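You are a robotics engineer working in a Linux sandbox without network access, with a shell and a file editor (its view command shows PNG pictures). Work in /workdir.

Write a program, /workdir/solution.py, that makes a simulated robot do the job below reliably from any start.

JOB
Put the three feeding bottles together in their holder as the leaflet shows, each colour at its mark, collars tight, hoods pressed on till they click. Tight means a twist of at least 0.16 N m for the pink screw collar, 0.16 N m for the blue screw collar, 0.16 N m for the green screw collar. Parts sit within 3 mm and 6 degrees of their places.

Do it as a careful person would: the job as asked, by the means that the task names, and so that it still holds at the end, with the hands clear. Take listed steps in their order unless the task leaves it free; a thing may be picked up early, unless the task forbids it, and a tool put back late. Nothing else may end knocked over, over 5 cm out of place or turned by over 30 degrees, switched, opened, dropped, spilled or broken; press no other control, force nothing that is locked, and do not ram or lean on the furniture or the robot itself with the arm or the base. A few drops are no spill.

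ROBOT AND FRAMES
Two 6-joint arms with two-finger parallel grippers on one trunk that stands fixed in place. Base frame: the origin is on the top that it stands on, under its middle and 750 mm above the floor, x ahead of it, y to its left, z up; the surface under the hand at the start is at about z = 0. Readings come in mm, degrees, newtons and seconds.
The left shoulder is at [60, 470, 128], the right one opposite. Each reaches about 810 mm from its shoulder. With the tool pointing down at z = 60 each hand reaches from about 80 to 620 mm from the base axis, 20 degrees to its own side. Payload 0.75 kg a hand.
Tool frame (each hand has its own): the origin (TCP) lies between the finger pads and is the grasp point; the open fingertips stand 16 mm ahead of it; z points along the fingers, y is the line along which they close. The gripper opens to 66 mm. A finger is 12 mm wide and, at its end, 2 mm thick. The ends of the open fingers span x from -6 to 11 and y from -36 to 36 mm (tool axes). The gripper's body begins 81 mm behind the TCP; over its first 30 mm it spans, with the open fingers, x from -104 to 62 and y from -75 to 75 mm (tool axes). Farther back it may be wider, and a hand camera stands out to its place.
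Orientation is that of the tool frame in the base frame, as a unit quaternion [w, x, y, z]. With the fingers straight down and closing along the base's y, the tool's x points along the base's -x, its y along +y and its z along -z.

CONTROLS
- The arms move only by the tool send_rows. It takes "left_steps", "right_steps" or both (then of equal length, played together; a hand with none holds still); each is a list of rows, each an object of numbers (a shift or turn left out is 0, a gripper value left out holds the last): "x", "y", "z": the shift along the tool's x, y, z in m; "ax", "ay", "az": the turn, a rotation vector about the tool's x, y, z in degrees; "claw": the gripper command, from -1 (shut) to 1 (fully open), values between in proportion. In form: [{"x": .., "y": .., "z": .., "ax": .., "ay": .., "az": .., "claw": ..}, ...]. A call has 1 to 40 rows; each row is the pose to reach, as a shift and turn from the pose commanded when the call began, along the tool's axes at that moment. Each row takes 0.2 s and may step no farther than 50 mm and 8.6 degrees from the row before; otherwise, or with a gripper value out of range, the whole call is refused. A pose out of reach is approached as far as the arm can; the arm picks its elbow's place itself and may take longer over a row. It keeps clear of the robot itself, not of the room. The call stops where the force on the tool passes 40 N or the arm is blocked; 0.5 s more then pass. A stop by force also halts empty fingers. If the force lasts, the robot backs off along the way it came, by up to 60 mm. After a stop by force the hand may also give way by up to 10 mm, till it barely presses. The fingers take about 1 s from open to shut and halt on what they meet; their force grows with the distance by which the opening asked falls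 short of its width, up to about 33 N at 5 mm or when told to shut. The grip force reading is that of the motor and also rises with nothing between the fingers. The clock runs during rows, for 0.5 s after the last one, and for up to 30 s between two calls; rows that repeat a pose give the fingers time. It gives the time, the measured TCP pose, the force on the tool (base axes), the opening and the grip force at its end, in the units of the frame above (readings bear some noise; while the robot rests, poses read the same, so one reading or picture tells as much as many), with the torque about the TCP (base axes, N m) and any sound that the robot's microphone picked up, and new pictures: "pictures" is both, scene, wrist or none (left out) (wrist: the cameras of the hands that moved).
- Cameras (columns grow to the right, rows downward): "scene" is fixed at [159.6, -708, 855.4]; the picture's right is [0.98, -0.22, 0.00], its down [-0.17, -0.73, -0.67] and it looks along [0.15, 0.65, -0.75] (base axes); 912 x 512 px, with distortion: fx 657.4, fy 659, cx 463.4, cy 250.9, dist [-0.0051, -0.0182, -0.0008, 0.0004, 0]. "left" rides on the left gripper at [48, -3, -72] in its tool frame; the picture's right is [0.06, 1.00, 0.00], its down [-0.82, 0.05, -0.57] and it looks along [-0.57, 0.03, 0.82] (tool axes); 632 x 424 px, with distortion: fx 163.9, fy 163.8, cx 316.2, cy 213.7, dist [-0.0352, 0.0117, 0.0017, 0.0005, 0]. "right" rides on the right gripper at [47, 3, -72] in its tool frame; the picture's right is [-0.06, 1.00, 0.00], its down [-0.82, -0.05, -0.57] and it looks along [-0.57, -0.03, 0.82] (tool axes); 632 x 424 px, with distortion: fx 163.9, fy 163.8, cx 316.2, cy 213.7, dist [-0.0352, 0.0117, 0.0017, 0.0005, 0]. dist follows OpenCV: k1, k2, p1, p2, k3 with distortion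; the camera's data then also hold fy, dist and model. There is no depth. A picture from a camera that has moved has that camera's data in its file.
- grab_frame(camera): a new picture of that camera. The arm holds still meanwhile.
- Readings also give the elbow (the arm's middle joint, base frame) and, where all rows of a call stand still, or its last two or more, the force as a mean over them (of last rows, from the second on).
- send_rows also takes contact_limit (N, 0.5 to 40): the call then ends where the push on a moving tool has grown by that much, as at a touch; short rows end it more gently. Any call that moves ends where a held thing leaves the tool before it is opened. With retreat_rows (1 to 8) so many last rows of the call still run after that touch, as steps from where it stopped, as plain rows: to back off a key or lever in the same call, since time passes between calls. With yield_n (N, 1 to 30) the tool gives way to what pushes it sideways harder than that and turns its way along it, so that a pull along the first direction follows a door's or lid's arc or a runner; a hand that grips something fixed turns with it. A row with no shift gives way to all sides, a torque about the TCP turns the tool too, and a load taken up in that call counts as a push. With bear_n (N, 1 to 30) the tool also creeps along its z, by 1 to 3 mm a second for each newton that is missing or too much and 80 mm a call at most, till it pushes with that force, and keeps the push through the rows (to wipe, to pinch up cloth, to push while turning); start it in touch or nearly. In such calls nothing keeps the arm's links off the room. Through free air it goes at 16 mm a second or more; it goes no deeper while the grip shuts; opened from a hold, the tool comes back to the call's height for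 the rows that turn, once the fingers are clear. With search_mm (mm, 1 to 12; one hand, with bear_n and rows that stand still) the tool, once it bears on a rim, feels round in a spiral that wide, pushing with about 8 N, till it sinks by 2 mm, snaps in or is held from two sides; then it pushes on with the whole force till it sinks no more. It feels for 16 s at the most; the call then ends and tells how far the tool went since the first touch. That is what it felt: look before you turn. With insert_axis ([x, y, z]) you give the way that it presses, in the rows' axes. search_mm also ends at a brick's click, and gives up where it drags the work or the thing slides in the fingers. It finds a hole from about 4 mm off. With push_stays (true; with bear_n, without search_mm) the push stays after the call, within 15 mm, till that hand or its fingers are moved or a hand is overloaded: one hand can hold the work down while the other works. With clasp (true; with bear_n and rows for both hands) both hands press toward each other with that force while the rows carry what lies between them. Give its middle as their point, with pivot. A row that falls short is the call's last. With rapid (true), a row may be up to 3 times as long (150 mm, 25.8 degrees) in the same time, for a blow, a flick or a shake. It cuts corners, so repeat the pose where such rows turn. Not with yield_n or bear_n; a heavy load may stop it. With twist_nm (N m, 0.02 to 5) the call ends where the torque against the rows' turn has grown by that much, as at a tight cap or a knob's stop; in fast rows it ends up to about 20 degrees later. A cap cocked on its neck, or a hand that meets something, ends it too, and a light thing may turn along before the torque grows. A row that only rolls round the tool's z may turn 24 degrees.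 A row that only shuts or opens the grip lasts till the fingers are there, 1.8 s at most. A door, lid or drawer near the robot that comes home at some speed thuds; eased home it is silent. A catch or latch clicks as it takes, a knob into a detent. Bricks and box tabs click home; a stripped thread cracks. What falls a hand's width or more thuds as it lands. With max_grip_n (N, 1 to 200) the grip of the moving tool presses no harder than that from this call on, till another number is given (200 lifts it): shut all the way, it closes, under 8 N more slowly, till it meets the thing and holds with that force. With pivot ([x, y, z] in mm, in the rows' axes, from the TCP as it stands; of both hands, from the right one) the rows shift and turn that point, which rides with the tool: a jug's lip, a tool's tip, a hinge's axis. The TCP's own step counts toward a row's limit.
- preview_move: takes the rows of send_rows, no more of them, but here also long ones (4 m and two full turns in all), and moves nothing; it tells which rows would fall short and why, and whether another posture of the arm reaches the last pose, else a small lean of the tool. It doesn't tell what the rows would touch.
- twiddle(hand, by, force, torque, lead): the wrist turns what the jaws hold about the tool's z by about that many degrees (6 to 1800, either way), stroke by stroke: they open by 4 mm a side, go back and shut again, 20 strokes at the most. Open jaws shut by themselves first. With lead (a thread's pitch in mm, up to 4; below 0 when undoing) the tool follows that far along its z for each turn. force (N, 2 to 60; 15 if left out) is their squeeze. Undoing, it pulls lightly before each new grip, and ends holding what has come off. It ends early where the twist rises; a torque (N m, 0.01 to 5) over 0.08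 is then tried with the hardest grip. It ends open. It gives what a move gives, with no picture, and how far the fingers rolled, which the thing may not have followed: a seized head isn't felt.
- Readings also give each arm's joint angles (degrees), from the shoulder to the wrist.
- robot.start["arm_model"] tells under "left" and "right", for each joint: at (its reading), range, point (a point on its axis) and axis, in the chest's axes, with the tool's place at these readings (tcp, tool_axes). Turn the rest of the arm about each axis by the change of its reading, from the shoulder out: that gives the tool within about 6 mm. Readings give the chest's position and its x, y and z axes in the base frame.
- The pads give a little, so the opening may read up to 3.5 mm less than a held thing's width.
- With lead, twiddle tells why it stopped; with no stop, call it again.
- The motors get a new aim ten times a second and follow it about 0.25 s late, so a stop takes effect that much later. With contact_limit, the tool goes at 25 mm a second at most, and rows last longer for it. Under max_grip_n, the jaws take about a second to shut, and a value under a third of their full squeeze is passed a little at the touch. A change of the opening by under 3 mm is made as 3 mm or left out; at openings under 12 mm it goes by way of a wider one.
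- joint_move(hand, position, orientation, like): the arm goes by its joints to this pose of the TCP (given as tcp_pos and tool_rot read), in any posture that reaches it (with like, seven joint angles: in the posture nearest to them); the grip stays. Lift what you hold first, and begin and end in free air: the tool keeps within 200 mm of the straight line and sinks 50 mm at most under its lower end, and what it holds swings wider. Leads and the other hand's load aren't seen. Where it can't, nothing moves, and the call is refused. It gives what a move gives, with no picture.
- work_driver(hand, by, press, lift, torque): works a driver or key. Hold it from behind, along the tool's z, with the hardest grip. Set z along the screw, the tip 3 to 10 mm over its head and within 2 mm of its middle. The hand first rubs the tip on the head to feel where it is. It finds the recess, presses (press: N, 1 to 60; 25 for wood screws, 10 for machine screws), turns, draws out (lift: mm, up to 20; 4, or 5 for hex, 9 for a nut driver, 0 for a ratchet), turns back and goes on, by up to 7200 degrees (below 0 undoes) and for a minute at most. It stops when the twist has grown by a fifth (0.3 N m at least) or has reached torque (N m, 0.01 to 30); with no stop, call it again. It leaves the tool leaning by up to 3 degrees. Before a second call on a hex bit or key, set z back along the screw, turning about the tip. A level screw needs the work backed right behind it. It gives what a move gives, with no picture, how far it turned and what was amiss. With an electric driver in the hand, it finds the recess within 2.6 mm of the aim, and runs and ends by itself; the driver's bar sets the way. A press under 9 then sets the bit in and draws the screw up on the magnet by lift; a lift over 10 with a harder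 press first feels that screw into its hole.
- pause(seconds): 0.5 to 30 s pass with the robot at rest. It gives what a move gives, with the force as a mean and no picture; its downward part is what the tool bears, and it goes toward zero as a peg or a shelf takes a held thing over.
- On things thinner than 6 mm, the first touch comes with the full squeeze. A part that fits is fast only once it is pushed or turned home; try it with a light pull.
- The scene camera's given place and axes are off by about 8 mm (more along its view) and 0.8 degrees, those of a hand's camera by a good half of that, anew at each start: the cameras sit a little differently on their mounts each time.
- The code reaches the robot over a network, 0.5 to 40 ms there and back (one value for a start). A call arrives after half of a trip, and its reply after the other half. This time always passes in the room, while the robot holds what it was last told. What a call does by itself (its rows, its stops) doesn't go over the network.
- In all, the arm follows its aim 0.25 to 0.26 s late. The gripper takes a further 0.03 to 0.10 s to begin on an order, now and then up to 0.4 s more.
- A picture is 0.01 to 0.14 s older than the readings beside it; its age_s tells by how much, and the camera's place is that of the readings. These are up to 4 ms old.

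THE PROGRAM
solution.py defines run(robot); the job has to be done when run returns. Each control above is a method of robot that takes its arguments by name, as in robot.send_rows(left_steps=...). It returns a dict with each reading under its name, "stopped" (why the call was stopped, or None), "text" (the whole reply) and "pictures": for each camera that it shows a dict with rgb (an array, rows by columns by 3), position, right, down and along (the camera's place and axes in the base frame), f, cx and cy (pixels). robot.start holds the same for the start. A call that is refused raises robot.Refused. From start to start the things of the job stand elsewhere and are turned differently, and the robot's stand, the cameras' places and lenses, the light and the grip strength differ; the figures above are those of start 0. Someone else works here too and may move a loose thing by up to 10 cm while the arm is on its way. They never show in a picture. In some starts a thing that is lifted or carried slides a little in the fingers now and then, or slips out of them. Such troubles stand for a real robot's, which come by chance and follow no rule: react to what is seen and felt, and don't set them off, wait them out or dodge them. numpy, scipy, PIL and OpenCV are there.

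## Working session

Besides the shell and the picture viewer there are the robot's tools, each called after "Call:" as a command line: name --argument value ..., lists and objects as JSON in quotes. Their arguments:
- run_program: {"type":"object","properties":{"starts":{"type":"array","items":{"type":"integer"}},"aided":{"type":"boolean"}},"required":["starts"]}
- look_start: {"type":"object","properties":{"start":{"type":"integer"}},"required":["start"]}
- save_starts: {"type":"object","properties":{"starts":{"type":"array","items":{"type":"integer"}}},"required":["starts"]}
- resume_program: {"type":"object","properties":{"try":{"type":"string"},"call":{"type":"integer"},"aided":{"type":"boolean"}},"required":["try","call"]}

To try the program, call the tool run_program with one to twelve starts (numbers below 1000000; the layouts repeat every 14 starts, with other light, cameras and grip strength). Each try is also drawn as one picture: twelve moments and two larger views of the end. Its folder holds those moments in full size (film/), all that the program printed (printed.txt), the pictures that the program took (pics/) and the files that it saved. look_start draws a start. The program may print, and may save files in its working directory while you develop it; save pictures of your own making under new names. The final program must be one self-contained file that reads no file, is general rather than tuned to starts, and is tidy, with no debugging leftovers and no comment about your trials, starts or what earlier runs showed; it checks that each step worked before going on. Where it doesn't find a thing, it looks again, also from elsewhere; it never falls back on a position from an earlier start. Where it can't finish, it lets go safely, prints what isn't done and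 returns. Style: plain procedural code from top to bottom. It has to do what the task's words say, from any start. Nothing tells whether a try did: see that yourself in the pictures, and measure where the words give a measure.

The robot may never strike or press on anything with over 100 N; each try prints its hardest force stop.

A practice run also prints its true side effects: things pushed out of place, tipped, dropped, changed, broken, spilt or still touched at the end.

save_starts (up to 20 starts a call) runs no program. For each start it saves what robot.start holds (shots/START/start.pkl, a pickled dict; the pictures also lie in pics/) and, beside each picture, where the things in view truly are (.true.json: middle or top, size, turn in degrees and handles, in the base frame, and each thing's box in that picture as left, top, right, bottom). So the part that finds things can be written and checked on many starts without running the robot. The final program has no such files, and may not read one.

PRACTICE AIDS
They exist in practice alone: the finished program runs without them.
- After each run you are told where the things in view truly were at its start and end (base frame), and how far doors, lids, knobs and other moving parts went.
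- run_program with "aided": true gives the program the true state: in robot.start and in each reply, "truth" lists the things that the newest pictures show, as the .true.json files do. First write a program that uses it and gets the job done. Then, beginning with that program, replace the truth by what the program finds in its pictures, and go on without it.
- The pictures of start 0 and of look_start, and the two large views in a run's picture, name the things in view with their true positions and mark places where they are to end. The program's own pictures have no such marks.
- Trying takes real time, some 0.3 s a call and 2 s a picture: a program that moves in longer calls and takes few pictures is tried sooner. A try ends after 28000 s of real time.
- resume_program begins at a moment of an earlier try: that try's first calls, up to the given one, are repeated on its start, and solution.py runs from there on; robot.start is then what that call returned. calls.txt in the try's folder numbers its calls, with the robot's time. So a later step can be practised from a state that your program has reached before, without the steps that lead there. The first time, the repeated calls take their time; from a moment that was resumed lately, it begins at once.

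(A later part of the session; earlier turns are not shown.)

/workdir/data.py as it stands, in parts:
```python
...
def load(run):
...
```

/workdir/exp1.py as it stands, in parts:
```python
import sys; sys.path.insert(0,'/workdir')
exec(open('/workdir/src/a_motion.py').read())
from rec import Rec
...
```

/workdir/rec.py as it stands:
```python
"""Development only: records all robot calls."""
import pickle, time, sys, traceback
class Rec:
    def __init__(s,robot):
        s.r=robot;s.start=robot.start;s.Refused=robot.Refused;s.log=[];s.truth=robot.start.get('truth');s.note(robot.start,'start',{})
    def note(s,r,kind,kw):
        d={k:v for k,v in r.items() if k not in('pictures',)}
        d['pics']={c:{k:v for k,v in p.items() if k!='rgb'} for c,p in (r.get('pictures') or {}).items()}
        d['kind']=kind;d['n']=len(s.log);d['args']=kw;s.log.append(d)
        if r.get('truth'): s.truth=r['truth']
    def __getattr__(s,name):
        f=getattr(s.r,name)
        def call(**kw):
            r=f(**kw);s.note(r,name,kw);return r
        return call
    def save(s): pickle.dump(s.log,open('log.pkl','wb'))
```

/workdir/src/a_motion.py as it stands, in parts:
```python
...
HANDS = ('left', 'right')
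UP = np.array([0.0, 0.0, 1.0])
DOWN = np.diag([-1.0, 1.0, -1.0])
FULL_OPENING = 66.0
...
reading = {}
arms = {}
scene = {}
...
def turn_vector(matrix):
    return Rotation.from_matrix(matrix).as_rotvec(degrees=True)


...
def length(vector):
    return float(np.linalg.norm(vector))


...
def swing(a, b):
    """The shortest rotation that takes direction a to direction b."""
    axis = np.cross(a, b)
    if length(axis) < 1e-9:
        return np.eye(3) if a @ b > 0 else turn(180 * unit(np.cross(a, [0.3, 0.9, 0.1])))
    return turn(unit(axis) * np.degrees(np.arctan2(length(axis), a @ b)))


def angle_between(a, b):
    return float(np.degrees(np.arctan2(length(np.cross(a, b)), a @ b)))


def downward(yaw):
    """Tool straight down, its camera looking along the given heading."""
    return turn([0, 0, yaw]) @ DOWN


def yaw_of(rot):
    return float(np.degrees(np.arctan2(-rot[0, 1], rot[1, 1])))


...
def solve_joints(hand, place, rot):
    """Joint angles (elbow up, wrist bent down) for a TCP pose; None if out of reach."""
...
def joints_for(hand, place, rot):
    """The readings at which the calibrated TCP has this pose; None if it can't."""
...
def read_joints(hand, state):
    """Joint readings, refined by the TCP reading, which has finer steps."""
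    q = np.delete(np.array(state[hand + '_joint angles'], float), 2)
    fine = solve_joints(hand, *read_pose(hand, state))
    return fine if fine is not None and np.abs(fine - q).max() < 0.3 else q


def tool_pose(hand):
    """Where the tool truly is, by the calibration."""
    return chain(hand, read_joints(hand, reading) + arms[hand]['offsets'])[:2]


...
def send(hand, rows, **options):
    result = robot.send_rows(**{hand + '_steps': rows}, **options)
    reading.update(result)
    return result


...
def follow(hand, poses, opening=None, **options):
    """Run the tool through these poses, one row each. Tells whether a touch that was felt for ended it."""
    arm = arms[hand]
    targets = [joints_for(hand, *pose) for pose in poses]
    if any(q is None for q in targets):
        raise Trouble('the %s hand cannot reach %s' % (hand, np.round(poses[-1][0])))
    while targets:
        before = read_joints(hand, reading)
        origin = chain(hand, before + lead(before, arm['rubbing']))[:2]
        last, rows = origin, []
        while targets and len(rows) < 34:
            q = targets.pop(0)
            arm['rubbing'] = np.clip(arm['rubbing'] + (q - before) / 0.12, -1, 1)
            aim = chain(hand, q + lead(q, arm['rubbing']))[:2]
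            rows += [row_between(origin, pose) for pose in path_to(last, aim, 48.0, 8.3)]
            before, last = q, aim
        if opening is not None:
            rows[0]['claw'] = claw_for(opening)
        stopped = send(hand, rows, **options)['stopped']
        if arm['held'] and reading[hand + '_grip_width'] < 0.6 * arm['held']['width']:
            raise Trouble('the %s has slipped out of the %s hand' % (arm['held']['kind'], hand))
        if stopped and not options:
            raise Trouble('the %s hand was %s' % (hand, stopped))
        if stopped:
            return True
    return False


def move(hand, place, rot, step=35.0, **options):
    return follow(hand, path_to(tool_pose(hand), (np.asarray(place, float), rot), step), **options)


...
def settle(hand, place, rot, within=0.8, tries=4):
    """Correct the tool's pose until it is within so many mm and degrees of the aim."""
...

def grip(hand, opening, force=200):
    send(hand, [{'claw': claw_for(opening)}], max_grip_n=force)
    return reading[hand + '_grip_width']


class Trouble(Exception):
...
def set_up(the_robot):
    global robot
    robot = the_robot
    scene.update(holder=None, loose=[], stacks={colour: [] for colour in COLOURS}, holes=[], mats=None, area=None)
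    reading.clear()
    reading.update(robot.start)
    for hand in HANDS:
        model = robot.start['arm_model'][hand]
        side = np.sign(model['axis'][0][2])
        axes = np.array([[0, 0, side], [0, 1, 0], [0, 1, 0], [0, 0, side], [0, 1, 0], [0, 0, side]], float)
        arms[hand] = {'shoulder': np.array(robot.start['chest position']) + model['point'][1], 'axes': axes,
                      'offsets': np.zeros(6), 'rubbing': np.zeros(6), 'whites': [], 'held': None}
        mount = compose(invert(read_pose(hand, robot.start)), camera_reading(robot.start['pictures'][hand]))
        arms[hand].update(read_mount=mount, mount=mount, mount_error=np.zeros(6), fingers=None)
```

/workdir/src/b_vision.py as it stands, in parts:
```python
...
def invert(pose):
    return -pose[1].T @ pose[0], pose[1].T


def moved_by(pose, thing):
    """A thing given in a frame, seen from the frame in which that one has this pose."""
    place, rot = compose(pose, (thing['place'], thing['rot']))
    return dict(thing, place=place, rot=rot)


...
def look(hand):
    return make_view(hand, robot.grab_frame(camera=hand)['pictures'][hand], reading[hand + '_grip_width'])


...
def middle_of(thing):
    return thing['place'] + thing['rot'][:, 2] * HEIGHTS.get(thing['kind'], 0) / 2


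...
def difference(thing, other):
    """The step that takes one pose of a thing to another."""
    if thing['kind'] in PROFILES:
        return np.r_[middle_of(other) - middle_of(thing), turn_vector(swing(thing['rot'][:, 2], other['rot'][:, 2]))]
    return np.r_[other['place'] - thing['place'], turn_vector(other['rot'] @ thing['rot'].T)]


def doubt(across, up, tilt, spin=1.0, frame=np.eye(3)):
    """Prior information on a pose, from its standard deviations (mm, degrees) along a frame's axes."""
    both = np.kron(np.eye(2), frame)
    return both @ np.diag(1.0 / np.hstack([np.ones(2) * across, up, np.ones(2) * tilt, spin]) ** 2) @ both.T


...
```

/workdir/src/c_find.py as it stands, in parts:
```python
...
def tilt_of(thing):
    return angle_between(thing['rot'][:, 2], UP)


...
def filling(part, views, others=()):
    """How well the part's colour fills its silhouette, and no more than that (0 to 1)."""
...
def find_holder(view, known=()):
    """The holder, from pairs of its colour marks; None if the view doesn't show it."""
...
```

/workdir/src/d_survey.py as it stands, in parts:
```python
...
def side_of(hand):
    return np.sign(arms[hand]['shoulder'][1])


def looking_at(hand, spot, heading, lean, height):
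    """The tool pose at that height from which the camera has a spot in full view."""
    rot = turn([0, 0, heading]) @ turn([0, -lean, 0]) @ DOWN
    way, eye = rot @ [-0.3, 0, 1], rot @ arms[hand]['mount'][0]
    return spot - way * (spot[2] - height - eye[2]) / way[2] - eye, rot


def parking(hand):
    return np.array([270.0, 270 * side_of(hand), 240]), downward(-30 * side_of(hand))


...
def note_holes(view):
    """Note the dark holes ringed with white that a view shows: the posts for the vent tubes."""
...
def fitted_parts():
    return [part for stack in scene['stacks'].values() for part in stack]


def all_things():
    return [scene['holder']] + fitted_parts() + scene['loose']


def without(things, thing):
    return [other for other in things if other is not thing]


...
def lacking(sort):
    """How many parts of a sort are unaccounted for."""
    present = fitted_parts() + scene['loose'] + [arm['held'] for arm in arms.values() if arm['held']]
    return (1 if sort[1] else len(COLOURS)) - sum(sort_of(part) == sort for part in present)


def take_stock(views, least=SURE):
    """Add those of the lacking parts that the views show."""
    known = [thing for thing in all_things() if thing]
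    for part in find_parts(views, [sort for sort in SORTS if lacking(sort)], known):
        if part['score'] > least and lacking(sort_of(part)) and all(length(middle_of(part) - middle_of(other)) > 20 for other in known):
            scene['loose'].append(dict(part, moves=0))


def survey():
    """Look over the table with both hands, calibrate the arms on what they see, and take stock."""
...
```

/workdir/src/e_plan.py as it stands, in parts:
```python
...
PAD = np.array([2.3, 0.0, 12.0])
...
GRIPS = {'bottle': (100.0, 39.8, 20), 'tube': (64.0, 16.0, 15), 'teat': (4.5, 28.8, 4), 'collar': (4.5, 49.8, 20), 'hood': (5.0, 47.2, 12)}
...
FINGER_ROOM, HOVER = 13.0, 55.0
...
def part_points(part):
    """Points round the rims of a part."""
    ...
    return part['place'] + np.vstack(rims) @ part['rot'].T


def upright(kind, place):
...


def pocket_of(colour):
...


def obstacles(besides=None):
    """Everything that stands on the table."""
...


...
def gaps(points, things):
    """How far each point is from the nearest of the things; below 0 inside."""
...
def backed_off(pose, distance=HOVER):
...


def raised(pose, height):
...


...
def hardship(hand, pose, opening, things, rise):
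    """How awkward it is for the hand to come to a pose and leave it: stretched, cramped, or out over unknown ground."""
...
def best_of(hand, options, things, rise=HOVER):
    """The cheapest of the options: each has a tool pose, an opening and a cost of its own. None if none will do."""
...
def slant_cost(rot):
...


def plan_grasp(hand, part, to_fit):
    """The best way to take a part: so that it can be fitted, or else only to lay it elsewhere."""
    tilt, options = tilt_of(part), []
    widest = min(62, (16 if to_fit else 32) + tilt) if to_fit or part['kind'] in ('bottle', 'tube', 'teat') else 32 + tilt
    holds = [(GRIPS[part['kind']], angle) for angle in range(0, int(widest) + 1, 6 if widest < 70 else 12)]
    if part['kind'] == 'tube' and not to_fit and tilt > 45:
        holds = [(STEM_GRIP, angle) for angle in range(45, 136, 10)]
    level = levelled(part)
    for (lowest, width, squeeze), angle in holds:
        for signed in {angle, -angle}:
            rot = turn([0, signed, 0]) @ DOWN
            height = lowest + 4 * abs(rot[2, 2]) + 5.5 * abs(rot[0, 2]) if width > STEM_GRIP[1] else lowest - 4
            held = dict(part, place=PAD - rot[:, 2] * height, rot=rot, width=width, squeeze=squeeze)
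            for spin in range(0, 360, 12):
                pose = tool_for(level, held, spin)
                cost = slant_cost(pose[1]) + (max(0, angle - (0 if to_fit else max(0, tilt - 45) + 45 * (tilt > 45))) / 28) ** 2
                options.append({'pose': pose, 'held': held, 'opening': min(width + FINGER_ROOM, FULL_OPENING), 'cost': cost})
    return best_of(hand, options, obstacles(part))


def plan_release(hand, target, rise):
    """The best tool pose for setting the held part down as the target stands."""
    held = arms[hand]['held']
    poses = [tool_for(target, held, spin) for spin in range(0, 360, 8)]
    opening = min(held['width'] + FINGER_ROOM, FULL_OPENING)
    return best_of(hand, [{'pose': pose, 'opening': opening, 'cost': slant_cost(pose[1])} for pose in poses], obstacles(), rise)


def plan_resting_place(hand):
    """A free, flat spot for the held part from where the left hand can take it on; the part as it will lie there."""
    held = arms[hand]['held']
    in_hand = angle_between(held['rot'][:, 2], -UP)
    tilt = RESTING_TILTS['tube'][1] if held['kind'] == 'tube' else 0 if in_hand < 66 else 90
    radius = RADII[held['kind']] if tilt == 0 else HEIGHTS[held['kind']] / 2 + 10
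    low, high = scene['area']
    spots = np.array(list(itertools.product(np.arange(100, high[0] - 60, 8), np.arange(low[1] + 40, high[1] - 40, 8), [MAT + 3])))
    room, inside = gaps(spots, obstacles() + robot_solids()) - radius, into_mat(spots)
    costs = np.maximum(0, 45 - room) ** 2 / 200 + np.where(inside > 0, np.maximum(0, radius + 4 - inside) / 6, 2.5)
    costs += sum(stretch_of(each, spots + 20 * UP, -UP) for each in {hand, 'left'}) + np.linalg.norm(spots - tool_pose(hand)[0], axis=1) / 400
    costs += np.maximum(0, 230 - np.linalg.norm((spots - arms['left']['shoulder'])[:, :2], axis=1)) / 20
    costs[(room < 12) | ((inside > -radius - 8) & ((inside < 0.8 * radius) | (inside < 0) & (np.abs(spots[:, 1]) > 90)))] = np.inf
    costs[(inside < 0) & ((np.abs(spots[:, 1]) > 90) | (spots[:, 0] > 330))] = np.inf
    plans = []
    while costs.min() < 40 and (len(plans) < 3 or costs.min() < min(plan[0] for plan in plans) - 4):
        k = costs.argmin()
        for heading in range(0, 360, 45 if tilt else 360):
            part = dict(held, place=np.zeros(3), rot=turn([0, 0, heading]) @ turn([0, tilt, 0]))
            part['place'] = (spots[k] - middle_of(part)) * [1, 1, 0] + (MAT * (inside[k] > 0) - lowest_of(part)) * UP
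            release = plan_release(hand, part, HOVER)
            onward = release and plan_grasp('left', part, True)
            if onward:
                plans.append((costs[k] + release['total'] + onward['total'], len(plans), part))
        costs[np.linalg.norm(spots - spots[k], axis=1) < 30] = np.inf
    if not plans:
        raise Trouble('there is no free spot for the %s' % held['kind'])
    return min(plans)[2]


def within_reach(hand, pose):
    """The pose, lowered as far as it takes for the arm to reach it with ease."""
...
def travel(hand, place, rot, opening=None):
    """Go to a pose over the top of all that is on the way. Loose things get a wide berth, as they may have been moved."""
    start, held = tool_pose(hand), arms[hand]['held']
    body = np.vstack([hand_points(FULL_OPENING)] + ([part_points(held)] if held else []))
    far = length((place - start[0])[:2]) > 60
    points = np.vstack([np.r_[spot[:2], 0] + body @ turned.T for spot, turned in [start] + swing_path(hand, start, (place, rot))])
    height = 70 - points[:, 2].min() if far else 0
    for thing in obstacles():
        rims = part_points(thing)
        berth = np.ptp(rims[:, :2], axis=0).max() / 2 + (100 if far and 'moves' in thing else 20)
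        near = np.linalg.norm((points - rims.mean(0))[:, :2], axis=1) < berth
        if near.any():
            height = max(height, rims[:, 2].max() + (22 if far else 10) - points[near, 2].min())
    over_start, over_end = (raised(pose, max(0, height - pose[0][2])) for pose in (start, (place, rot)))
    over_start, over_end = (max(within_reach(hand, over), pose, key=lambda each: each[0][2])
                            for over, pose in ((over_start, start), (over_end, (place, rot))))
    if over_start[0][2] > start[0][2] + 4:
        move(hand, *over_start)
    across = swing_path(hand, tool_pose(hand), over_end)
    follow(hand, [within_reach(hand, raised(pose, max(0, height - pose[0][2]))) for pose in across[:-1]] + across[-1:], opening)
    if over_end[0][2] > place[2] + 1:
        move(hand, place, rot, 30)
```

```bash
cd /workdir; python3 - <<'E'
s=open('src/e_plan.py').read()
s=s.replace('''    return best_of(hand, [{'pose': pose, 'opening': opening, 'cost': slant_cost(pose[1])} for pose in poses], obstacles(), rise)''',
'''    beside = [thing for thing in obstacles() if length((thing['place'] - target['place'])[:2]) > 8]
    return best_of(hand, [{'pose': pose, 'opening': opening, 'cost': slant_cost(pose[1])} for pose in poses], beside, rise)''')
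s=s.replace("held = dict(part, place=PAD - rot[:, 2] * height, rot=rot, width=width, squeeze=squeeze)","held = dict(part, place=PAD - rot[:, 2] * height, rot=rot, width=width, squeeze=squeeze, tries=2 * to_fit)")
s=s.replace("height = 70 - points[:, 2].min() if far else 0","height = (135 if any(map(lacking, SORTS)) else 70) - points[:, 2].min() if far else 0")
s=s.replace('''    costs[(room < 12) | ((inside > -radius - 8) & ((inside < 0.8 * radius) | (inside < 0) & (np.abs(spots[:, 1]) > 90)))] = np.inf
    costs[(inside < 0) & ((np.abs(spots[:, 1]) > 90) | (spots[:, 0] > 330))] = np.inf
''','''    between_arms = (np.abs(spots[:, 1]) < 90) & (spots[:, 0] < 330)
    costs[(room < 12) | ~((inside > 0.8 * radius) | ((inside < -radius - 8) & between_arms))] = np.inf
''')
open('src/e_plan.py','w').write(s)
s=open('src/a_motion.py').read()
s=s.replace("        if stopped and not options:","        if stopped and not (options and 'as was asked' in stopped):")
s=s.replace('''def grip(hand''','''def ease_to(hand, place, rot):
    """Go slowly to a pose, or until a touch. Tells whether the way was free."""
    for _ in range(2):
        if not move(hand, place, rot, 5, contact_limit=9) or length(tool_pose(hand)[0] - place) < 4:
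            return length(tool_pose(hand)[0] - place) < 12
    return False


def grip(hand''')
s=s.replace("holes=[], mats=None, area=None)","holes=[], mats=None, area=None,\n                 missed_at=np.array([280.0, 0.0, 0.0]))")
open('src/a_motion.py','w').write(s)
E
cat > src/f_handle.py <<'E'


# ---------------------------------------------------------------- keeping track of things

def carried(view):
    held = arms[view['hand']]['held']
    return [moved_by(view['tool'], held)] if held else []


def as_resting(part):
    """A loose part as it must be standing if it is all but upright on the table, and how sure that is."""
    level = MAT if part['place'][2] > MAT / 2 else 0.0
    if tilt_of(part) < 5 and abs(part['place'][2] - level) < 4:
        return dict(part, place=np.r_[middle_of(part)[:2], level], rot=np.eye(3)), doubt(4, 0.8, 0.7)
    return part, doubt(4, 2.5, 4)


def check_loose(view, focus=None):
    """Check the loose parts near the hand against a picture. Those that aren't there any more are struck off."""
    note_holes(view)
    gone = False
    for part in list(scene['loose']):
        if part is focus or length(middle_of(part) - view['camera'][0]) < 240:
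            others = without(all_things(), part) + carried(view)
            expected, prior = as_resting(part)
            found = fit(expected, [view], prior, 8, others)
            there = found['support'] > 0.4 and found['support'] + filling(found, [view], others) > 1.0
            if there and (part is focus or length(difference(part, found)[:3]) > 4):
                part.update(found)
            elif not there and (part is focus or found['seen'] > 0.7):
                scene.update(loose=without(scene['loose'], part), missed_at=part['place'])
                gone = True
    if gone:
        take_stock([view], SURE + 0.08)
    if focus and not any(part is focus for part in scene['loose']):
        raise Trouble('the %s is not where it was' % name_of(focus))


def check_holder(view):
    """Measure the holder anew; what stands in it goes along."""
    old, others = scene['holder'], fitted_parts() + scene['loose'] + carried(view)
    holder = fit(old, [view], doubt(4, 1, 0.3, 2), 8, others)
    if holder['support'] < 0.45:
        holder = find_holder(view, carried(view))
    if not holder:
        raise Trouble('the holder is not where it was')
    scene['holder'] = dict(holder, place=holder['place'] * [1, 1, 0], rot=swing(holder['rot'][:, 2], UP) @ holder['rot'])
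    for colour, stack in scene['stacks'].items():
        for part in stack:
            part['place'] = pocket_of(colour) + part['place'][2] * UP


def check_held(view):
    """Measure how the held part lies in the hand."""
    arm = arms[view['hand']]
    expected = moved_by(view['tool'], arm['held'])
    for reach in (8, 16):
        found = fit(expected, [view], doubt([4, 1], 4, [2, 8], 2, view['tool'][1]), reach)
        if found['support'] > 0.55:
            break
    if found['support'] < 0.4:
        arm['held']['tries'] = 0
        raise Trouble('the %s does not lie in the hand as it should' % name_of(found))
    arm['held'] = moved_by(invert(view['tool']), found)


def make_way_for(hand):
    other = HANDS[1 - HANDS.index(hand)]
    if length(tool_pose(other)[0] - parking(other)[0]) > 30:
        travel(other, *parking(other))


def search():
    """Look for the lacking parts: first round the place where one was last missed, then all over the table."""
    x, y = np.clip(scene['missed_at'][:2], *scene['area'])
    spots = [(x, y), (x, y + 110), (x, y - 110)] + sorted(itertools.product((190, 380), range(-300, 600, 170)), key=lambda s: abs(s[1] - y))
    for spot in spots:
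        hand, views = 'left' if spot[1] > 0 else 'right', []
        make_way_for(hand)
        for heading in (90, -30, -150):
            poses = [looking_at(hand, np.r_[spot, 10], heading * side_of(hand), lean, 225) for lean in (0, 20, -20)]
            for pose in [pose for pose in poses if joints_for(hand, *raised(pose, 15)) is not None][:1]:
                travel(hand, *pose, FULL_OPENING)
                views.append(look(hand))
                check_loose(views[-1])
        take_stock(views)
        if not any(map(lacking, SORTS)):
            return
    raise Trouble('%s not to be found' % ', '.join(name_of({'kind': kind, 'colour': colour}) for kind, colour in SORTS if lacking((kind, colour))))


# ---------------------------------------------------------------- picking up and putting down

def name_of(part):
    return ' '.join(filter(None, (part['colour'], part['kind'])))


def aligned(pose, held, target):
    """The tool pose nearest to the given one at which the held part lies on the target."""
    rot = swing(pose[1] @ held['rot'][:, 2], target['rot'][:, 2]) @ pose[1]
    return target['place'] - rot @ held['place'], rot


def close_in(hand, pose, way, distance):
    """Come to a pose from that far back along a direction, lined up first and gently at the end."""
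    for back in (distance, 9):
        stage = pose[0] + way * back, pose[1]
        if back < distance and not ease_to(hand, *stage):
            return False
        settle(hand, *stage, within=1.5 if back == distance else 0.8)
    return ease_to(hand, *pose)


def take(grasp, part):
    """Pick a loose part up."""
    hand, held = grasp['hand'], grasp['held']
    make_way_for(hand)
    travel(hand, *backed_off(grasp['pose']), grasp['opening'])
    check_loose(look(hand), part)
    pose = aligned(grasp['pose'], held, as_resting(part)[0] if tilt_of(part) < 3 else part)
    if length(pose[0] - grasp['pose'][0]) > 8 or hardship(hand, pose, grasp['opening'], obstacles(part), HOVER) > grasp['hardship'] + 5:
        raise Trouble('things have moved round the %s' % name_of(part))
    if not close_in(hand, pose, -pose[1][:, 2], HOVER - 10):
        raise Trouble('the way to the %s is blocked' % name_of(part))
    settle(hand, *pose, within=1.2, tries=2)
    width = grip(hand, 0, held['squeeze'])
    if not 0.65 * held['width'] < width < held['width'] + 3:
        grip(hand, grasp['opening'])
        raise Trouble('the fingers have missed the %s' % name_of(part))
    arms[hand]['held'], scene['loose'] = held, without(scene['loose'], part)
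    move(hand, *raised(pose, HOVER), 12)
    check_held(look(hand))


def hover_beside(hand, pose, spot):
    """Bring the held part to the height of a pose, and so far aside that the camera sees a spot below past it."""
    eye, way = pose[0] + pose[1] @ arms[hand]['mount'][0], pose[1] @ [-0.1, 0, 1]
    aside = spot - eye - way * (spot[2] - eye[2]) / way[2]
    aside *= min(1, 90 / length(aside))
    travel(hand, *within_reach(hand, (pose[0] + aside * (joints_for(hand, pose[0] + aside, pose[1]) is not None), pose[1])))
    return look(hand)


def let_go(hand):
    """Open the fingers and draw them back. Gives the part as it was left."""
    pose, held = tool_pose(hand), arms[hand]['held']
    arms[hand]['held'] = None
    grip(hand, min(held['width'] + FINGER_ROOM, FULL_OPENING))
    move(hand, *backed_off(pose), 14)
    return moved_by(pose, held)


def put_aside(hand):
    """Put the held part down on a free spot from where the left hand can take it."""
    make_way_for(hand)
    target = plan_resting_place(hand)
    release = plan_release(hand, target, HOVER)
    view = hover_beside(hand, raised(release['pose'], HOVER - 10), middle_of(target))
    check_held(view)
    check_loose(view)
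    if gaps(part_points(target), obstacles()).min() < 5:
        raise Trouble('the spot for the %s is taken' % name_of(target))
    pose = aligned(release['pose'], arms[hand]['held'], target)
    if not close_in(hand, raised(pose, -1), UP, 35) and tool_pose(hand)[0][2] > pose[0][2] + 10:
        raise Trouble('the spot for the %s is blocked' % name_of(target))
    part = dict(let_go(hand), moves=target.get('moves', 0) + 1)
    scene['loose'].append(part)
    check_loose(look(hand), part)
E
cat > src/g_job.py <<'E'


# ---------------------------------------------------------------- assembling

# The kinds in the leaflet's order, with the height of each one's foot when it is set on and when it is home.
SEATS = {'bottle': (11.0, 11.0), 'tube': (63.0, 63.0), 'teat': (125.0, 125.0), 'collar': (115.5, 111.0), 'hood': (132.0, 130.0)}
KINDS = list(SEATS)
TIGHT = 0.16


def top_of(colour):
    return max([POCKET_TOP] + [part['place'][2] + HEIGHTS[part['kind']] for part in scene['stacks'][colour]])


def seated(kind, colour, home=False):
    """A part as it sits on the bottle of that colour. Below 'sunk' it is hidden in what holds it."""
    sunk = {'bottle': POCKET_TOP + 4, 'tube': SEATS['bottle'][1] + HEIGHTS['bottle'] - 1}.get(kind, 0)
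    return dict(upright(kind, pocket_of(colour) + SEATS[kind][home] * UP), colour=None if kind in ('tube', 'teat') else colour, sunk=sunk,
                fast=home or kind not in ('collar', 'hood'))


def measure_seated(part, views, prior, reach=8):
    """Fit a part in the holder to the views; the parts under it hide nothing of it."""
    others = [other for other in fitted_parts() + scene['loose'] if length((other['place'] - part['place'])[:2]) > 15]
    return fit(part, views, prior, reach, others + carried(views[0]))


def check_seat(part):
    """Look from two sides at a part that was just left in the holder. Gives its pose as seen, and whether it is in place."""
    views = [look('left')]
    place, rot = tool_pose('left')
    yaw = yaw_of(rot) + np.sign(read_joints('left', reading)[5]) * 110
    travel('left', *within_reach('left', (np.r_[part['place'][:2], max(place[2], part['place'][2] + HEIGHTS[part['kind']] + 45)], downward(yaw))))
    views.append(look('left'))
    for reach in (8, 16):
        found = measure_seated(part, views, doubt(4, 5, 6), reach)
        if found['support'] > 0.55:
            break
    top = found['place'] + found['rot'][:, 2] * HEIGHTS[part['kind']] * 0.8 - part['place'] - HEIGHTS[part['kind']] * 0.8 * UP
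    return found, found['support'] > 0.45 and length(top[:2]) < 3.2 and abs(top[2]) < 2.8 and tilt_of(found) < 5.5


def set_on(colour):
    """Set the part in the left hand on its place, and see that it sits there."""
    kind, stack = arms['left']['held']['kind'], scene['stacks'][colour]
    arms['left']['held']['tries'] -= 1
    rise = top_of(colour) - SEATS[kind][0] + 12
    release = plan_release('left', seated(kind, colour), rise)
    if not release:
        raise Trouble('there is no way to the place of the %s' % kind)
    make_way_for('left')
    view = hover_beside('left', raised(release['pose'], rise + 12), pocket_of(colour) + top_of(colour) * UP)
    check_held(view)
    check_holder(view)
    target = seated(kind, colour)
    if stack:
        under = measure_seated(stack[-1], [view], doubt(1.5, 0.7, 0.5), 4)
        if under['support'] > 0.45:
            target['place'][:2] = middle_of(under)[:2]
    pose = aligned(release['pose'], arms['left']['held'], target)
    close_in('left', raised(pose, -1.5), UP, rise)
    if tool_pose('left')[0][2] > pose[0][2] + 6:
        move('left', *raised(pose, rise), 12)
        raise Trouble('the %s does not go onto its place' % kind)
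    let_go('left')
    found, in_place = check_seat(seated(kind, colour))
    if in_place:
        stack.append(seated(kind, colour))
        return
    scene['missed_at'] = found['place']
    if found['support'] > 0.45:
        scene['loose'].append(dict(found, moves=2))
    raise Trouble('the %s does not sit in its place' % kind)


def pointing_down(hand, place, roll):
    """The pose straight down at a place with the wrist's last joint at this reading."""
    return place, downward(solve_joints(hand, place, DOWN)[5] - arms[hand]['offsets'][5] - roll)


def roll_rows(degrees, step):
    count = int(np.ceil(abs(degrees) / step))
    return [{'az': degrees * (k + 1) / count} for k in range(count)]


def twist_reading():
    return reading['left_moment'][2]


def tighten(colour):
    """Screw a collar down and twist it tight. The push keeps the bottle from turning in its pocket."""
    collar = scene['stacks'][colour][-1]
    foot, free = collar['place'][2], []
    grasp_height = GRIPS['collar'][0] + 16
    for stroke in range(7):
        pose = pointing_down('left', pocket_of(colour) + (foot + grasp_height) * UP, -160)
        if stroke == 0:
            travel('left', *backed_off(pose), FULL_OPENING)
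            view = look('left')
            check_holder(view)
            pose = pointing_down('left', pocket_of(colour) + (foot + grasp_height) * UP, -160)
            if not close_in('left', pose, UP, HOVER - 10):
                raise Trouble('the way to the %s collar is blocked' % colour)
        else:
            send('left', roll_rows(-160 - read_joints('left', reading)[5], 23))
            free.append(twist_reading())
        settle('left', *pose)
        if abs(grip('left', 0) - GRIPS['collar'][1]) > 4:
            raise Trouble('the fingers have missed the %s collar' % colour)
        twists = []
        if stroke < 2:
            send('left', roll_rows(315, 20), bear_n=10)
            foot = max(SEATS['collar'][1], foot - 2.6)
        else:
            for _ in range(5):
                send('left', roll_rows(24, 4), bear_n=18, push_stays=True)
                twists.append(twist_reading())
                P('twist', stroke, twists[-1], tool_pose('left')[0], reading['left_force'], reading['left_gripper_force'])
        P('stroke', stroke, twist_reading(), free, tool_pose('left')[0] - pose[0], reading['left_force'], reading['stopped'])
        grip('left', FULL_OPENING)
        if twists:
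            break
    move('left', *backed_off(tool_pose('left')), 14)
    found, in_place = check_seat(seated('collar', colour, True))
    scene['stacks'][colour][-1] = seated('collar', colour, True)


def press_on(colour):
    """Press a hood down with the fingertips till it clicks."""
    hood = scene['stacks'][colour][-1]
    pose = tool_pose('left')
    rot = downward(yaw_of(pose[1]))
    pose = hood['place'] + (HEIGHTS['hood'] + 16) * UP - rot @ [PAD[0], 0, 0], rot
    travel('left', *raised(pose, 15), 14)
    settle('left', *raised(pose, 15))
    settle('left', *raised(pose, 4))
    for push in (12, 20, 30):
        result = send('left', [{}] * 10, bear_n=push, push_stays=True)
        P('press', push, tool_pose('left')[0] - pose[0], reading['left_force'], result['text'][-300:], [k for k in result if 'sound' in k])
    move('left', *raised(pose, 30), 14, opening=FULL_OPENING)
    found, in_place = check_seat(seated('hood', colour, True))
    scene['stacks'][colour][-1] = seated('hood', colour, True)


# ---------------------------------------------------------------- the job

def fetch(kind, colours):
    """Take up the handiest part of a kind for the left hand to fit, or else one that has to be laid ready for it."""
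    parts = [part for part in scene['loose'] if part['kind'] == kind and part['colour'] in colours + [None]]
    grasps = [(plan_grasp('left', part, True), part) for part in parts]
    grasps = [(grasp, part) for grasp, part in grasps if grasp and grasp['hardship'] < 2 + 5 * part['moves']]
    grasps = grasps or [(plan_grasp(hand, part, False), part) for part in parts for hand in HANDS]
    grasps = [(grasp, part) for grasp, part in grasps if grasp]
    if not grasps:
        raise Trouble('no %s can be taken' % kind)
    take(*min(grasps, key=lambda pair: pair[0]['total']))


def work_left():
    """The first kind of part that some bottles still lack, and their colours."""
    for k, kind in enumerate(KINDS):
        colours = [colour for colour, stack in scene['stacks'].items() if len(stack) <= k or not stack[k]['fast']]
        if colours:
            return kind, colours
    return None


def take_next_step():
    kind, colours = work_left()
    holding = [hand for hand in HANDS if arms[hand]['held']]
    unfastened = [colour for colour in colours if len(scene['stacks'][colour]) > KINDS.index(kind)]
    if holding and arms[holding[0]]['held']['tries'] > 0:
        set_on(arms['left']['held']['colour'] or colours[0])
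    elif holding:
        put_aside(holding[0])
    elif unfastened:
        (tighten if kind == 'collar' else press_on)(unfastened[0])
    elif any(map(lacking, SORTS)):
        search()
    else:
        fetch(kind, colours)


def recover():
    """After trouble, take note of a part that was lost and lift the hands clear."""
    for hand, arm in arms.items():
        robot_state = robot.pause(seconds=0.5)
        reading.update(robot_state)
        pose = tool_pose(hand)
        if arm['held'] and reading[hand + '_grip_width'] < 0.6 * arm['held']['width']:
            arm['held'], scene['missed_at'] = None, pose[0]
        if pose[0][2] < 200:
            try:
                move(hand, *within_reach(hand, raised(pose, 40)), 14)
            except Trouble:
                pass


def run(the_robot):
    set_up(the_robot)
    survey()
    troubles = 0
    while work_left() and troubles < 12:
        try:
            take_next_step()
        except Trouble as trouble:
            print(trouble)
            troubles += 1
            recover()
    for hand in HANDS:
        travel(hand, *parking(hand))
E
cat > dev.py <<'E'
import sys, glob, time, pickle, traceback, os, copy, resource
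sys.path.insert(0,'/workdir')
_src=os.environ.get('SRC','/workdir/src')
for _f in sorted(glob.glob(_src+'/*.py')): exec(compile(open(_f).read(),_f,'exec'))
from rec import Rec
cv2.setNumThreads(1)
np.set_printoptions(precision=1,suppress=True,linewidth=250)
_log=[None];_base=[0]
def P(*a):
    if _log[0] is None: _log[0]=open('trace.txt','w')
    print('[%d %.0fs]'%(_base[0]+len(robot.log)-1,reading['time']),*a,file=_log[0],flush=True)
def brief(t): return '%s %s t%.1f s%.2f/%.2f'%(name_of(t),middle_of(t),tilt_of(t),t.get('support',0),t.get('seen',0))
def true_of(t):
    tr=[x for x in (robot.truth or []) if x['name'].endswith(t['kind']) and (not t['colour'] or x['name'].startswith(t['colour']))]
    if not tr: return ''
    x=min(tr,key=lambda x:length(np.array(x['centre'])-middle_of(t)));return 'TRUE %s t%d y%d'%([int(v) for v in x['centre']],x['tilt'],x['yaw'])
def traced(name,before=None,after=None):
    f=globals()[name]
    def g(*a,**k):
        s=before(*a,**k) if before else None
        r=f(*a,**k)
        if after: after(s,r,*a,**k)
        return r
    globals()[name]=g
traced('take',lambda g,p:P('TAKE',g['hand'],brief(p),'a%.0f h%.1f tries%d'%(angle_between(g['held']['rot'][:,2],-UP),g['hardship'],g['held']['tries']),true_of(p)))
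traced('set_on',lambda c:P('SET',c))
traced('put_aside',lambda h:P('ASIDE',h))
traced('tighten',lambda c:P('TIGHTEN',c))
traced('press_on',lambda c:P('PRESS',c))
traced('search',lambda:P('SEARCH',[s for s in SORTS if lacking(s)],scene['missed_at']))
traced('recover',lambda:P('TROUBLE',sys.exc_info()[1]))
traced('grip',None,lambda s,r,h,o,f=200:o==0 and P('   grip',r,reading[h+'_gripper_force']))
traced('check_held',lambda v:dict(arms[v['hand']]['held']),lambda s,r,v:P('   held',difference(s,arms[v['hand']]['held']),'s%.2f/%.2f'%(arms[v['hand']]['held']['support'],arms[v['hand']]['held']['seen'])))
traced('check_holder',lambda v:dict(scene['holder']),lambda s,r,v:P('   holder',difference(s,scene['holder']),'s%.2f/%.2f'%(scene['holder']['support'],scene['holder']['seen'])))
traced('measure_seated',None,lambda s,r,p,vs,*a:P('   seated',name_of(p),len(vs),difference(p,r),'s%.2f/%.2f'%(r['support'],r['seen']),true_of(r) if len(vs)>1 else ''))
def _cl(s,r,v,f=None):
    if f: P('   look',difference(s[0],f),brief(f))
    for p in s[1]:
        if not any(p is q for q in scene['loose']): P('   GONE',brief(p),true_of(p))
traced('check_loose',lambda v,f=None:(f and dict(f),list(scene['loose'])),_cl)
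traced('take_stock',lambda *a:len(scene['loose']),lambda s,r,*a:[P('   found',brief(p),'%.2f'%p['score'],true_of(p)) for p in scene['loose'][s:]])
traced('settle',lambda *a,**k:len(robot.log),lambda s,r,h,p,rot,**k:P('   settle',len(robot.log)-s,tool_pose(h)[0]-p,turn_vector(tool_pose(h)[1]@rot.T)) if len(robot.log)-s>2 else 0)
traced('ease_to',lambda *a:len(robot.log),lambda s,r,h,p,rot:P('   ease',len(robot.log)-s,r,tool_pose(h)[0]-p,reading[h+'_force'],'STOP' if reading['stopped'] else ''))
def _save():
    pickle.dump((arms,scene),open('state_%d.pkl'%(_base[0]+len(robot.log)-1),'wb'))
traced('take_next_step',_save)
traced('survey',None,lambda s,r:[P(h,arms[h]['offsets'],arms[h]['mount_error']) for h in HANDS])
_run=run
def run(r):
    t0=time.time();r=Rec(r)
    if os.path.exists('/workdir/resume.txt') and r.start['time']>0:
        f=open('/workdir/resume.txt').read().strip();a,s=pickle.load(open(f,'rb'));_base[0]=int(f.split('_')[-1][:-4])
        def _set_up(x):
            global robot
            robot=x;reading.update(x.start);arms.update(a);scene.update(s)
        globals().update(set_up=_set_up,survey=lambda:None)
    try: _run(r)
    except Exception: traceback.print_exc(file=sys.stdout)
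    print('sim %.0f real %.0f cpu %.0f calls %d mem %d'%(reading['time'],time.time()-t0,time.process_time(),len(r.log),resource.getrusage(0).ru_maxrss//1024))
    r.save()
E
echo "exec(open('/workdir/dev.py').read())" > solution.py; python3 -c "exec(open('solution.py').read())"
```

```text
(no output)
```

Call:
run_program --starts '[6,3,4]' --aided true

```text
start 6: the program ran to its end; ended at 2860 s after 1251 calls; force stops 0; side effects: none; picture: runs/013_start6/film.png
truly, at the start (base frame, mm): bottle holder middle [268.0, 167.0, 17.0], turned -91.0 degrees; pink feeding bottle middle [370.0, 445.0, 64.0], turned -90.0 degrees; air vent tube middle [213.0, 444.0, 45.0], turned -15.0 degrees; rubber teat middle [242.0, -13.0, 28.0], turned 48.0 degrees; blue feeding bottle middle [370.0, 370.0, 64.0], turned -90.0 degrees; air vent tube middle [279.0, 459.0, 45.0], turned -75.0 degrees; rubber teat middle [217.0, -105.0, 28.0], turned -98.0 degrees; green feeding bottle middle [372.0, 535.0, 64.0], turned 128.0 degrees; air vent tube middle [181.0, 539.0, 37.0], turned -58.0 degrees; rubber teat middle [188.0, -162.0, 28.0], turned -109.0 degrees; pink screw collar middle [289.0, -190.0, 21.0], turned -98.0 degrees; pink teat hood middle [388.0, -128.0, 29.0], turned -98.0 degrees; blue screw collar middle [309.0, -41.0, 21.0], turned -98.0 degrees; blue teat hood middle [378.0, -202.0, 29.0], turned -98.0 degrees; green screw collar middle [299.0, -116.0, 21.0], turned -98.0 degrees; green teat hood middle [398.0, -53.0, 29.0], turned -98.0 degrees
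truly, at the end (base frame, mm): bottle holder middle [268.0, 167.0, 17.0], turned -91.0 degrees; pink feeding bottle middle [276.0, 248.0, 67.0], turned -129.0 degrees; air vent tube middle [273.0, 166.0, 100.0], turned -44.0 degrees; rubber teat middle [242.0, -13.0, 28.0], turned 48.0 degrees; blue feeding bottle middle [274.0, 166.0, 67.0], turned -165.0 degrees; air vent tube middle [276.0, 248.0, 100.0], turned -118.0 degrees; rubber teat middle [217.0, -105.0, 28.0], turned -98.0 degrees; green feeding bottle middle [274.0, 84.0, 67.0], turned 69.0 degrees; air vent tube middle [274.0, 85.0, 100.0], turned -173.0 degrees; rubber teat middle [188.0, -162.0, 28.0], turned -109.0 degrees; pink screw collar middle [289.0, -190.0, 21.0], turned -98.0 degrees; pink teat hood middle [388.0, -128.0, 29.0], turned -98.0 degrees; blue screw collar middle [309.0, -41.0, 21.0], turned -98.0 degrees; blue teat hood middle [378.0, -202.0, 29.0], turned -98.0 degrees; green screw collar middle [299.0, -116.0, 21.0], turned -98.0 degrees; green teat hood middle [398.0, -53.0, 29.0], turned -98.0 degrees
the left hand cannot reach [275.  85.  41.]
tube not to be found
tube not to be found
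tube not to be found
tube not to be found
tube not to be found
tube not to be found
tube not to be found
tube not to be found
tube not to be found
tube not to be found
tube not to be found
sim 2860 real 2781 cpu 124 calls 1252 mem 196

start 3: the program ran to its end; ended at 870 s after 605 calls; force stops 0; side effects: none; picture: runs/013_start3/film.png
truly, at the start (base frame, mm): bottle holder middle [242.0, 186.0, 17.0], turned -81.0 degrees; pink feeding bottle middle [370.0, 445.0, 64.0], turned -90.0 degrees; air vent tube middle [309.0, 429.0, 45.0], turned 81.0 degrees; rubber teat middle [232.0, -20.0, 28.0], turned -90.0 degrees; blue feeding bottle middle [370.0, 370.0, 64.0], turned -90.0 degrees; air vent tube middle [307.0, 494.0, 45.0], turned 106.0 degrees; rubber teat middle [226.0, -78.0, 28.0], turned -79.0 degrees; green feeding bottle middle [370.0, 520.0, 64.0], turned -90.0 degrees; air vent tube middle [211.0, 493.0, 20.0], turned 89.0 degrees; rubber teat middle [214.0, -203.0, 28.0], turned 161.0 degrees; pink screw collar middle [303.0, -185.0, 21.0], turned 100.0 degrees; pink teat hood middle [405.0, -95.0, 29.0], turned -90.0 degrees; blue screw collar middle [315.0, -20.0, 21.0], turned -90.0 degrees; blue teat hood middle [405.0, -170.0, 29.0], turned -90.0 degrees; green screw collar middle [315.0, -95.0, 21.0], turned -90.0 degrees; green teat hood middle [405.0, -20.0, 29.0], turned -90.0 degrees
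truly, at the end (base frame, mm): bottle holder middle [242.0, 186.0, 17.0], turned -80.0 degrees; pink feeding bottle middle [236.0, 280.0, 72.0], turned 130.0 degrees; air vent tube middle [249.0, 188.0, 100.0], turned 31.0 degrees; rubber teat middle [238.0, 303.0, 146.0], turned -81.0 degrees; blue feeding bottle middle [249.0, 188.0, 67.0], turned -167.0 degrees; air vent tube middle [237.0, 290.0, 103.0], turned 82.0 degrees; rubber teat middle [288.0, 295.0, 11.0], turned 154.0 degrees; green feeding bottle middle [262.0, 106.0, 67.0], turned -121.0 degrees; air vent tube middle [262.0, 106.0, 100.0], turned -5.0 degrees; rubber teat middle [247.0, 226.0, 44.0], turned -6.0 degrees; pink screw collar middle [303.0, -185.0, 21.0], turned 100.0 degrees; pink teat hood middle [405.0, -95.0, 29.0], turned -90.0 degrees; blue screw collar middle [315.0, -20.0, 21.0], turned -90.0 degrees; blue teat hood middle [405.0, -170.0, 29.0], turned -90.0 degrees; green screw collar middle [315.0, -95.0, 21.0], turned -90.0 degrees; green teat hood middle [405.0, -20.0, 29.0], turned -90.0 degrees
the left hand cannot reach [237. 266.  59.]
the fingers have missed the teat
the teat does not go onto its place
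the teat does not sit in its place
the teat does not go onto its place
the teat does not go onto its place
the fingers have missed the teat
the teat does not go onto its place
the teat does not go onto its place
the teat does not go onto its place
the teat does not go onto its place
the teat does not sit in its place
sim 870 real 1203 cpu 103 calls 606 mem 184

start 4: the program ran to its end; ended at 2858 s after 1212 calls; force stops 0; side effects: none; picture: runs/013_start4/film.png
truly, at the start (base frame, mm): bottle holder middle [227.0, 168.0, 17.0], turned -91.0 degrees; pink feeding bottle middle [370.0, 445.0, 64.0], turned -90.0 degrees; air vent tube middle [208.0, 533.0, 45.0], turned 31.0 degrees; rubber teat middle [253.0, -34.0, 28.0], turned -25.0 degrees; blue feeding bottle middle [370.0, 370.0, 64.0], turned -90.0 degrees; air vent tube middle [205.0, 405.0, 45.0], turned -135.0 degrees; rubber teat middle [182.0, -36.0, 26.0], turned 72.0 degrees; green feeding bottle middle [400.0, 547.0, 64.0], turned 11.0 degrees; air vent tube middle [279.0, 529.0, 45.0], turned 124.0 degrees; rubber teat middle [240.0, -120.0, 28.0], turned -173.0 degrees; pink screw collar middle [315.0, -170.0, 21.0], turned -90.0 degrees; pink teat hood middle [405.0, -95.0, 29.0], turned -90.0 degrees; blue screw collar middle [315.0, -20.0, 21.0], turned -90.0 degrees; blue teat hood middle [405.0, -170.0, 29.0], turned -90.0 degrees; green screw collar middle [315.0, -95.0, 21.0], turned -90.0 degrees; green teat hood middle [405.0, -20.0, 29.0], turned -90.0 degrees
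truly, at the end (base frame, mm): bottle holder middle [228.0, 167.0, 17.0], turned -91.0 degrees; pink feeding bottle middle [235.0, 248.0, 67.0], turned 118.0 degrees; air vent tube middle [236.0, 248.0, 100.0], turned -78.0 degrees; rubber teat middle [253.0, -34.0, 28.0], turned -25.0 degrees; blue feeding bottle middle [234.0, 166.0, 67.0], turned -168.0 degrees; air vent tube middle [205.0, 405.0, 45.0], turned -135.0 degrees; rubber teat middle [182.0, -36.0, 26.0], turned 72.0 degrees; green feeding bottle middle [232.0, 84.0, 67.0], turned 4.0 degrees; air vent tube middle [279.0, 529.0, 45.0], turned 124.0 degrees; rubber teat middle [240.0, -120.0, 28.0], turned -173.0 degrees; pink screw collar middle [315.0, -170.0, 21.0], turned -90.0 degrees; pink teat hood middle [405.0, -95.0, 29.0], turned -90.0 degrees; blue screw collar middle [315.0, -20.0, 21.0], turned -90.0 degrees; blue teat hood middle [405.0, -170.0, 29.0], turned -90.0 degrees; green screw collar middle [315.0, -95.0, 21.0], turned -90.0 degrees; green teat hood middle [405.0, -20.0, 29.0], turned -90.0 degrees
the left hand cannot reach [225. 253.  47.]
tube not to be found
tube not to be found
tube not to be found
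tube not to be found
tube not to be found
tube not to be found
tube not to be found
tube not to be found
tube not to be found
tube not to be found
tube not to be found
sim 2858 real 2805 cpu 133 calls 1213 mem 196
```

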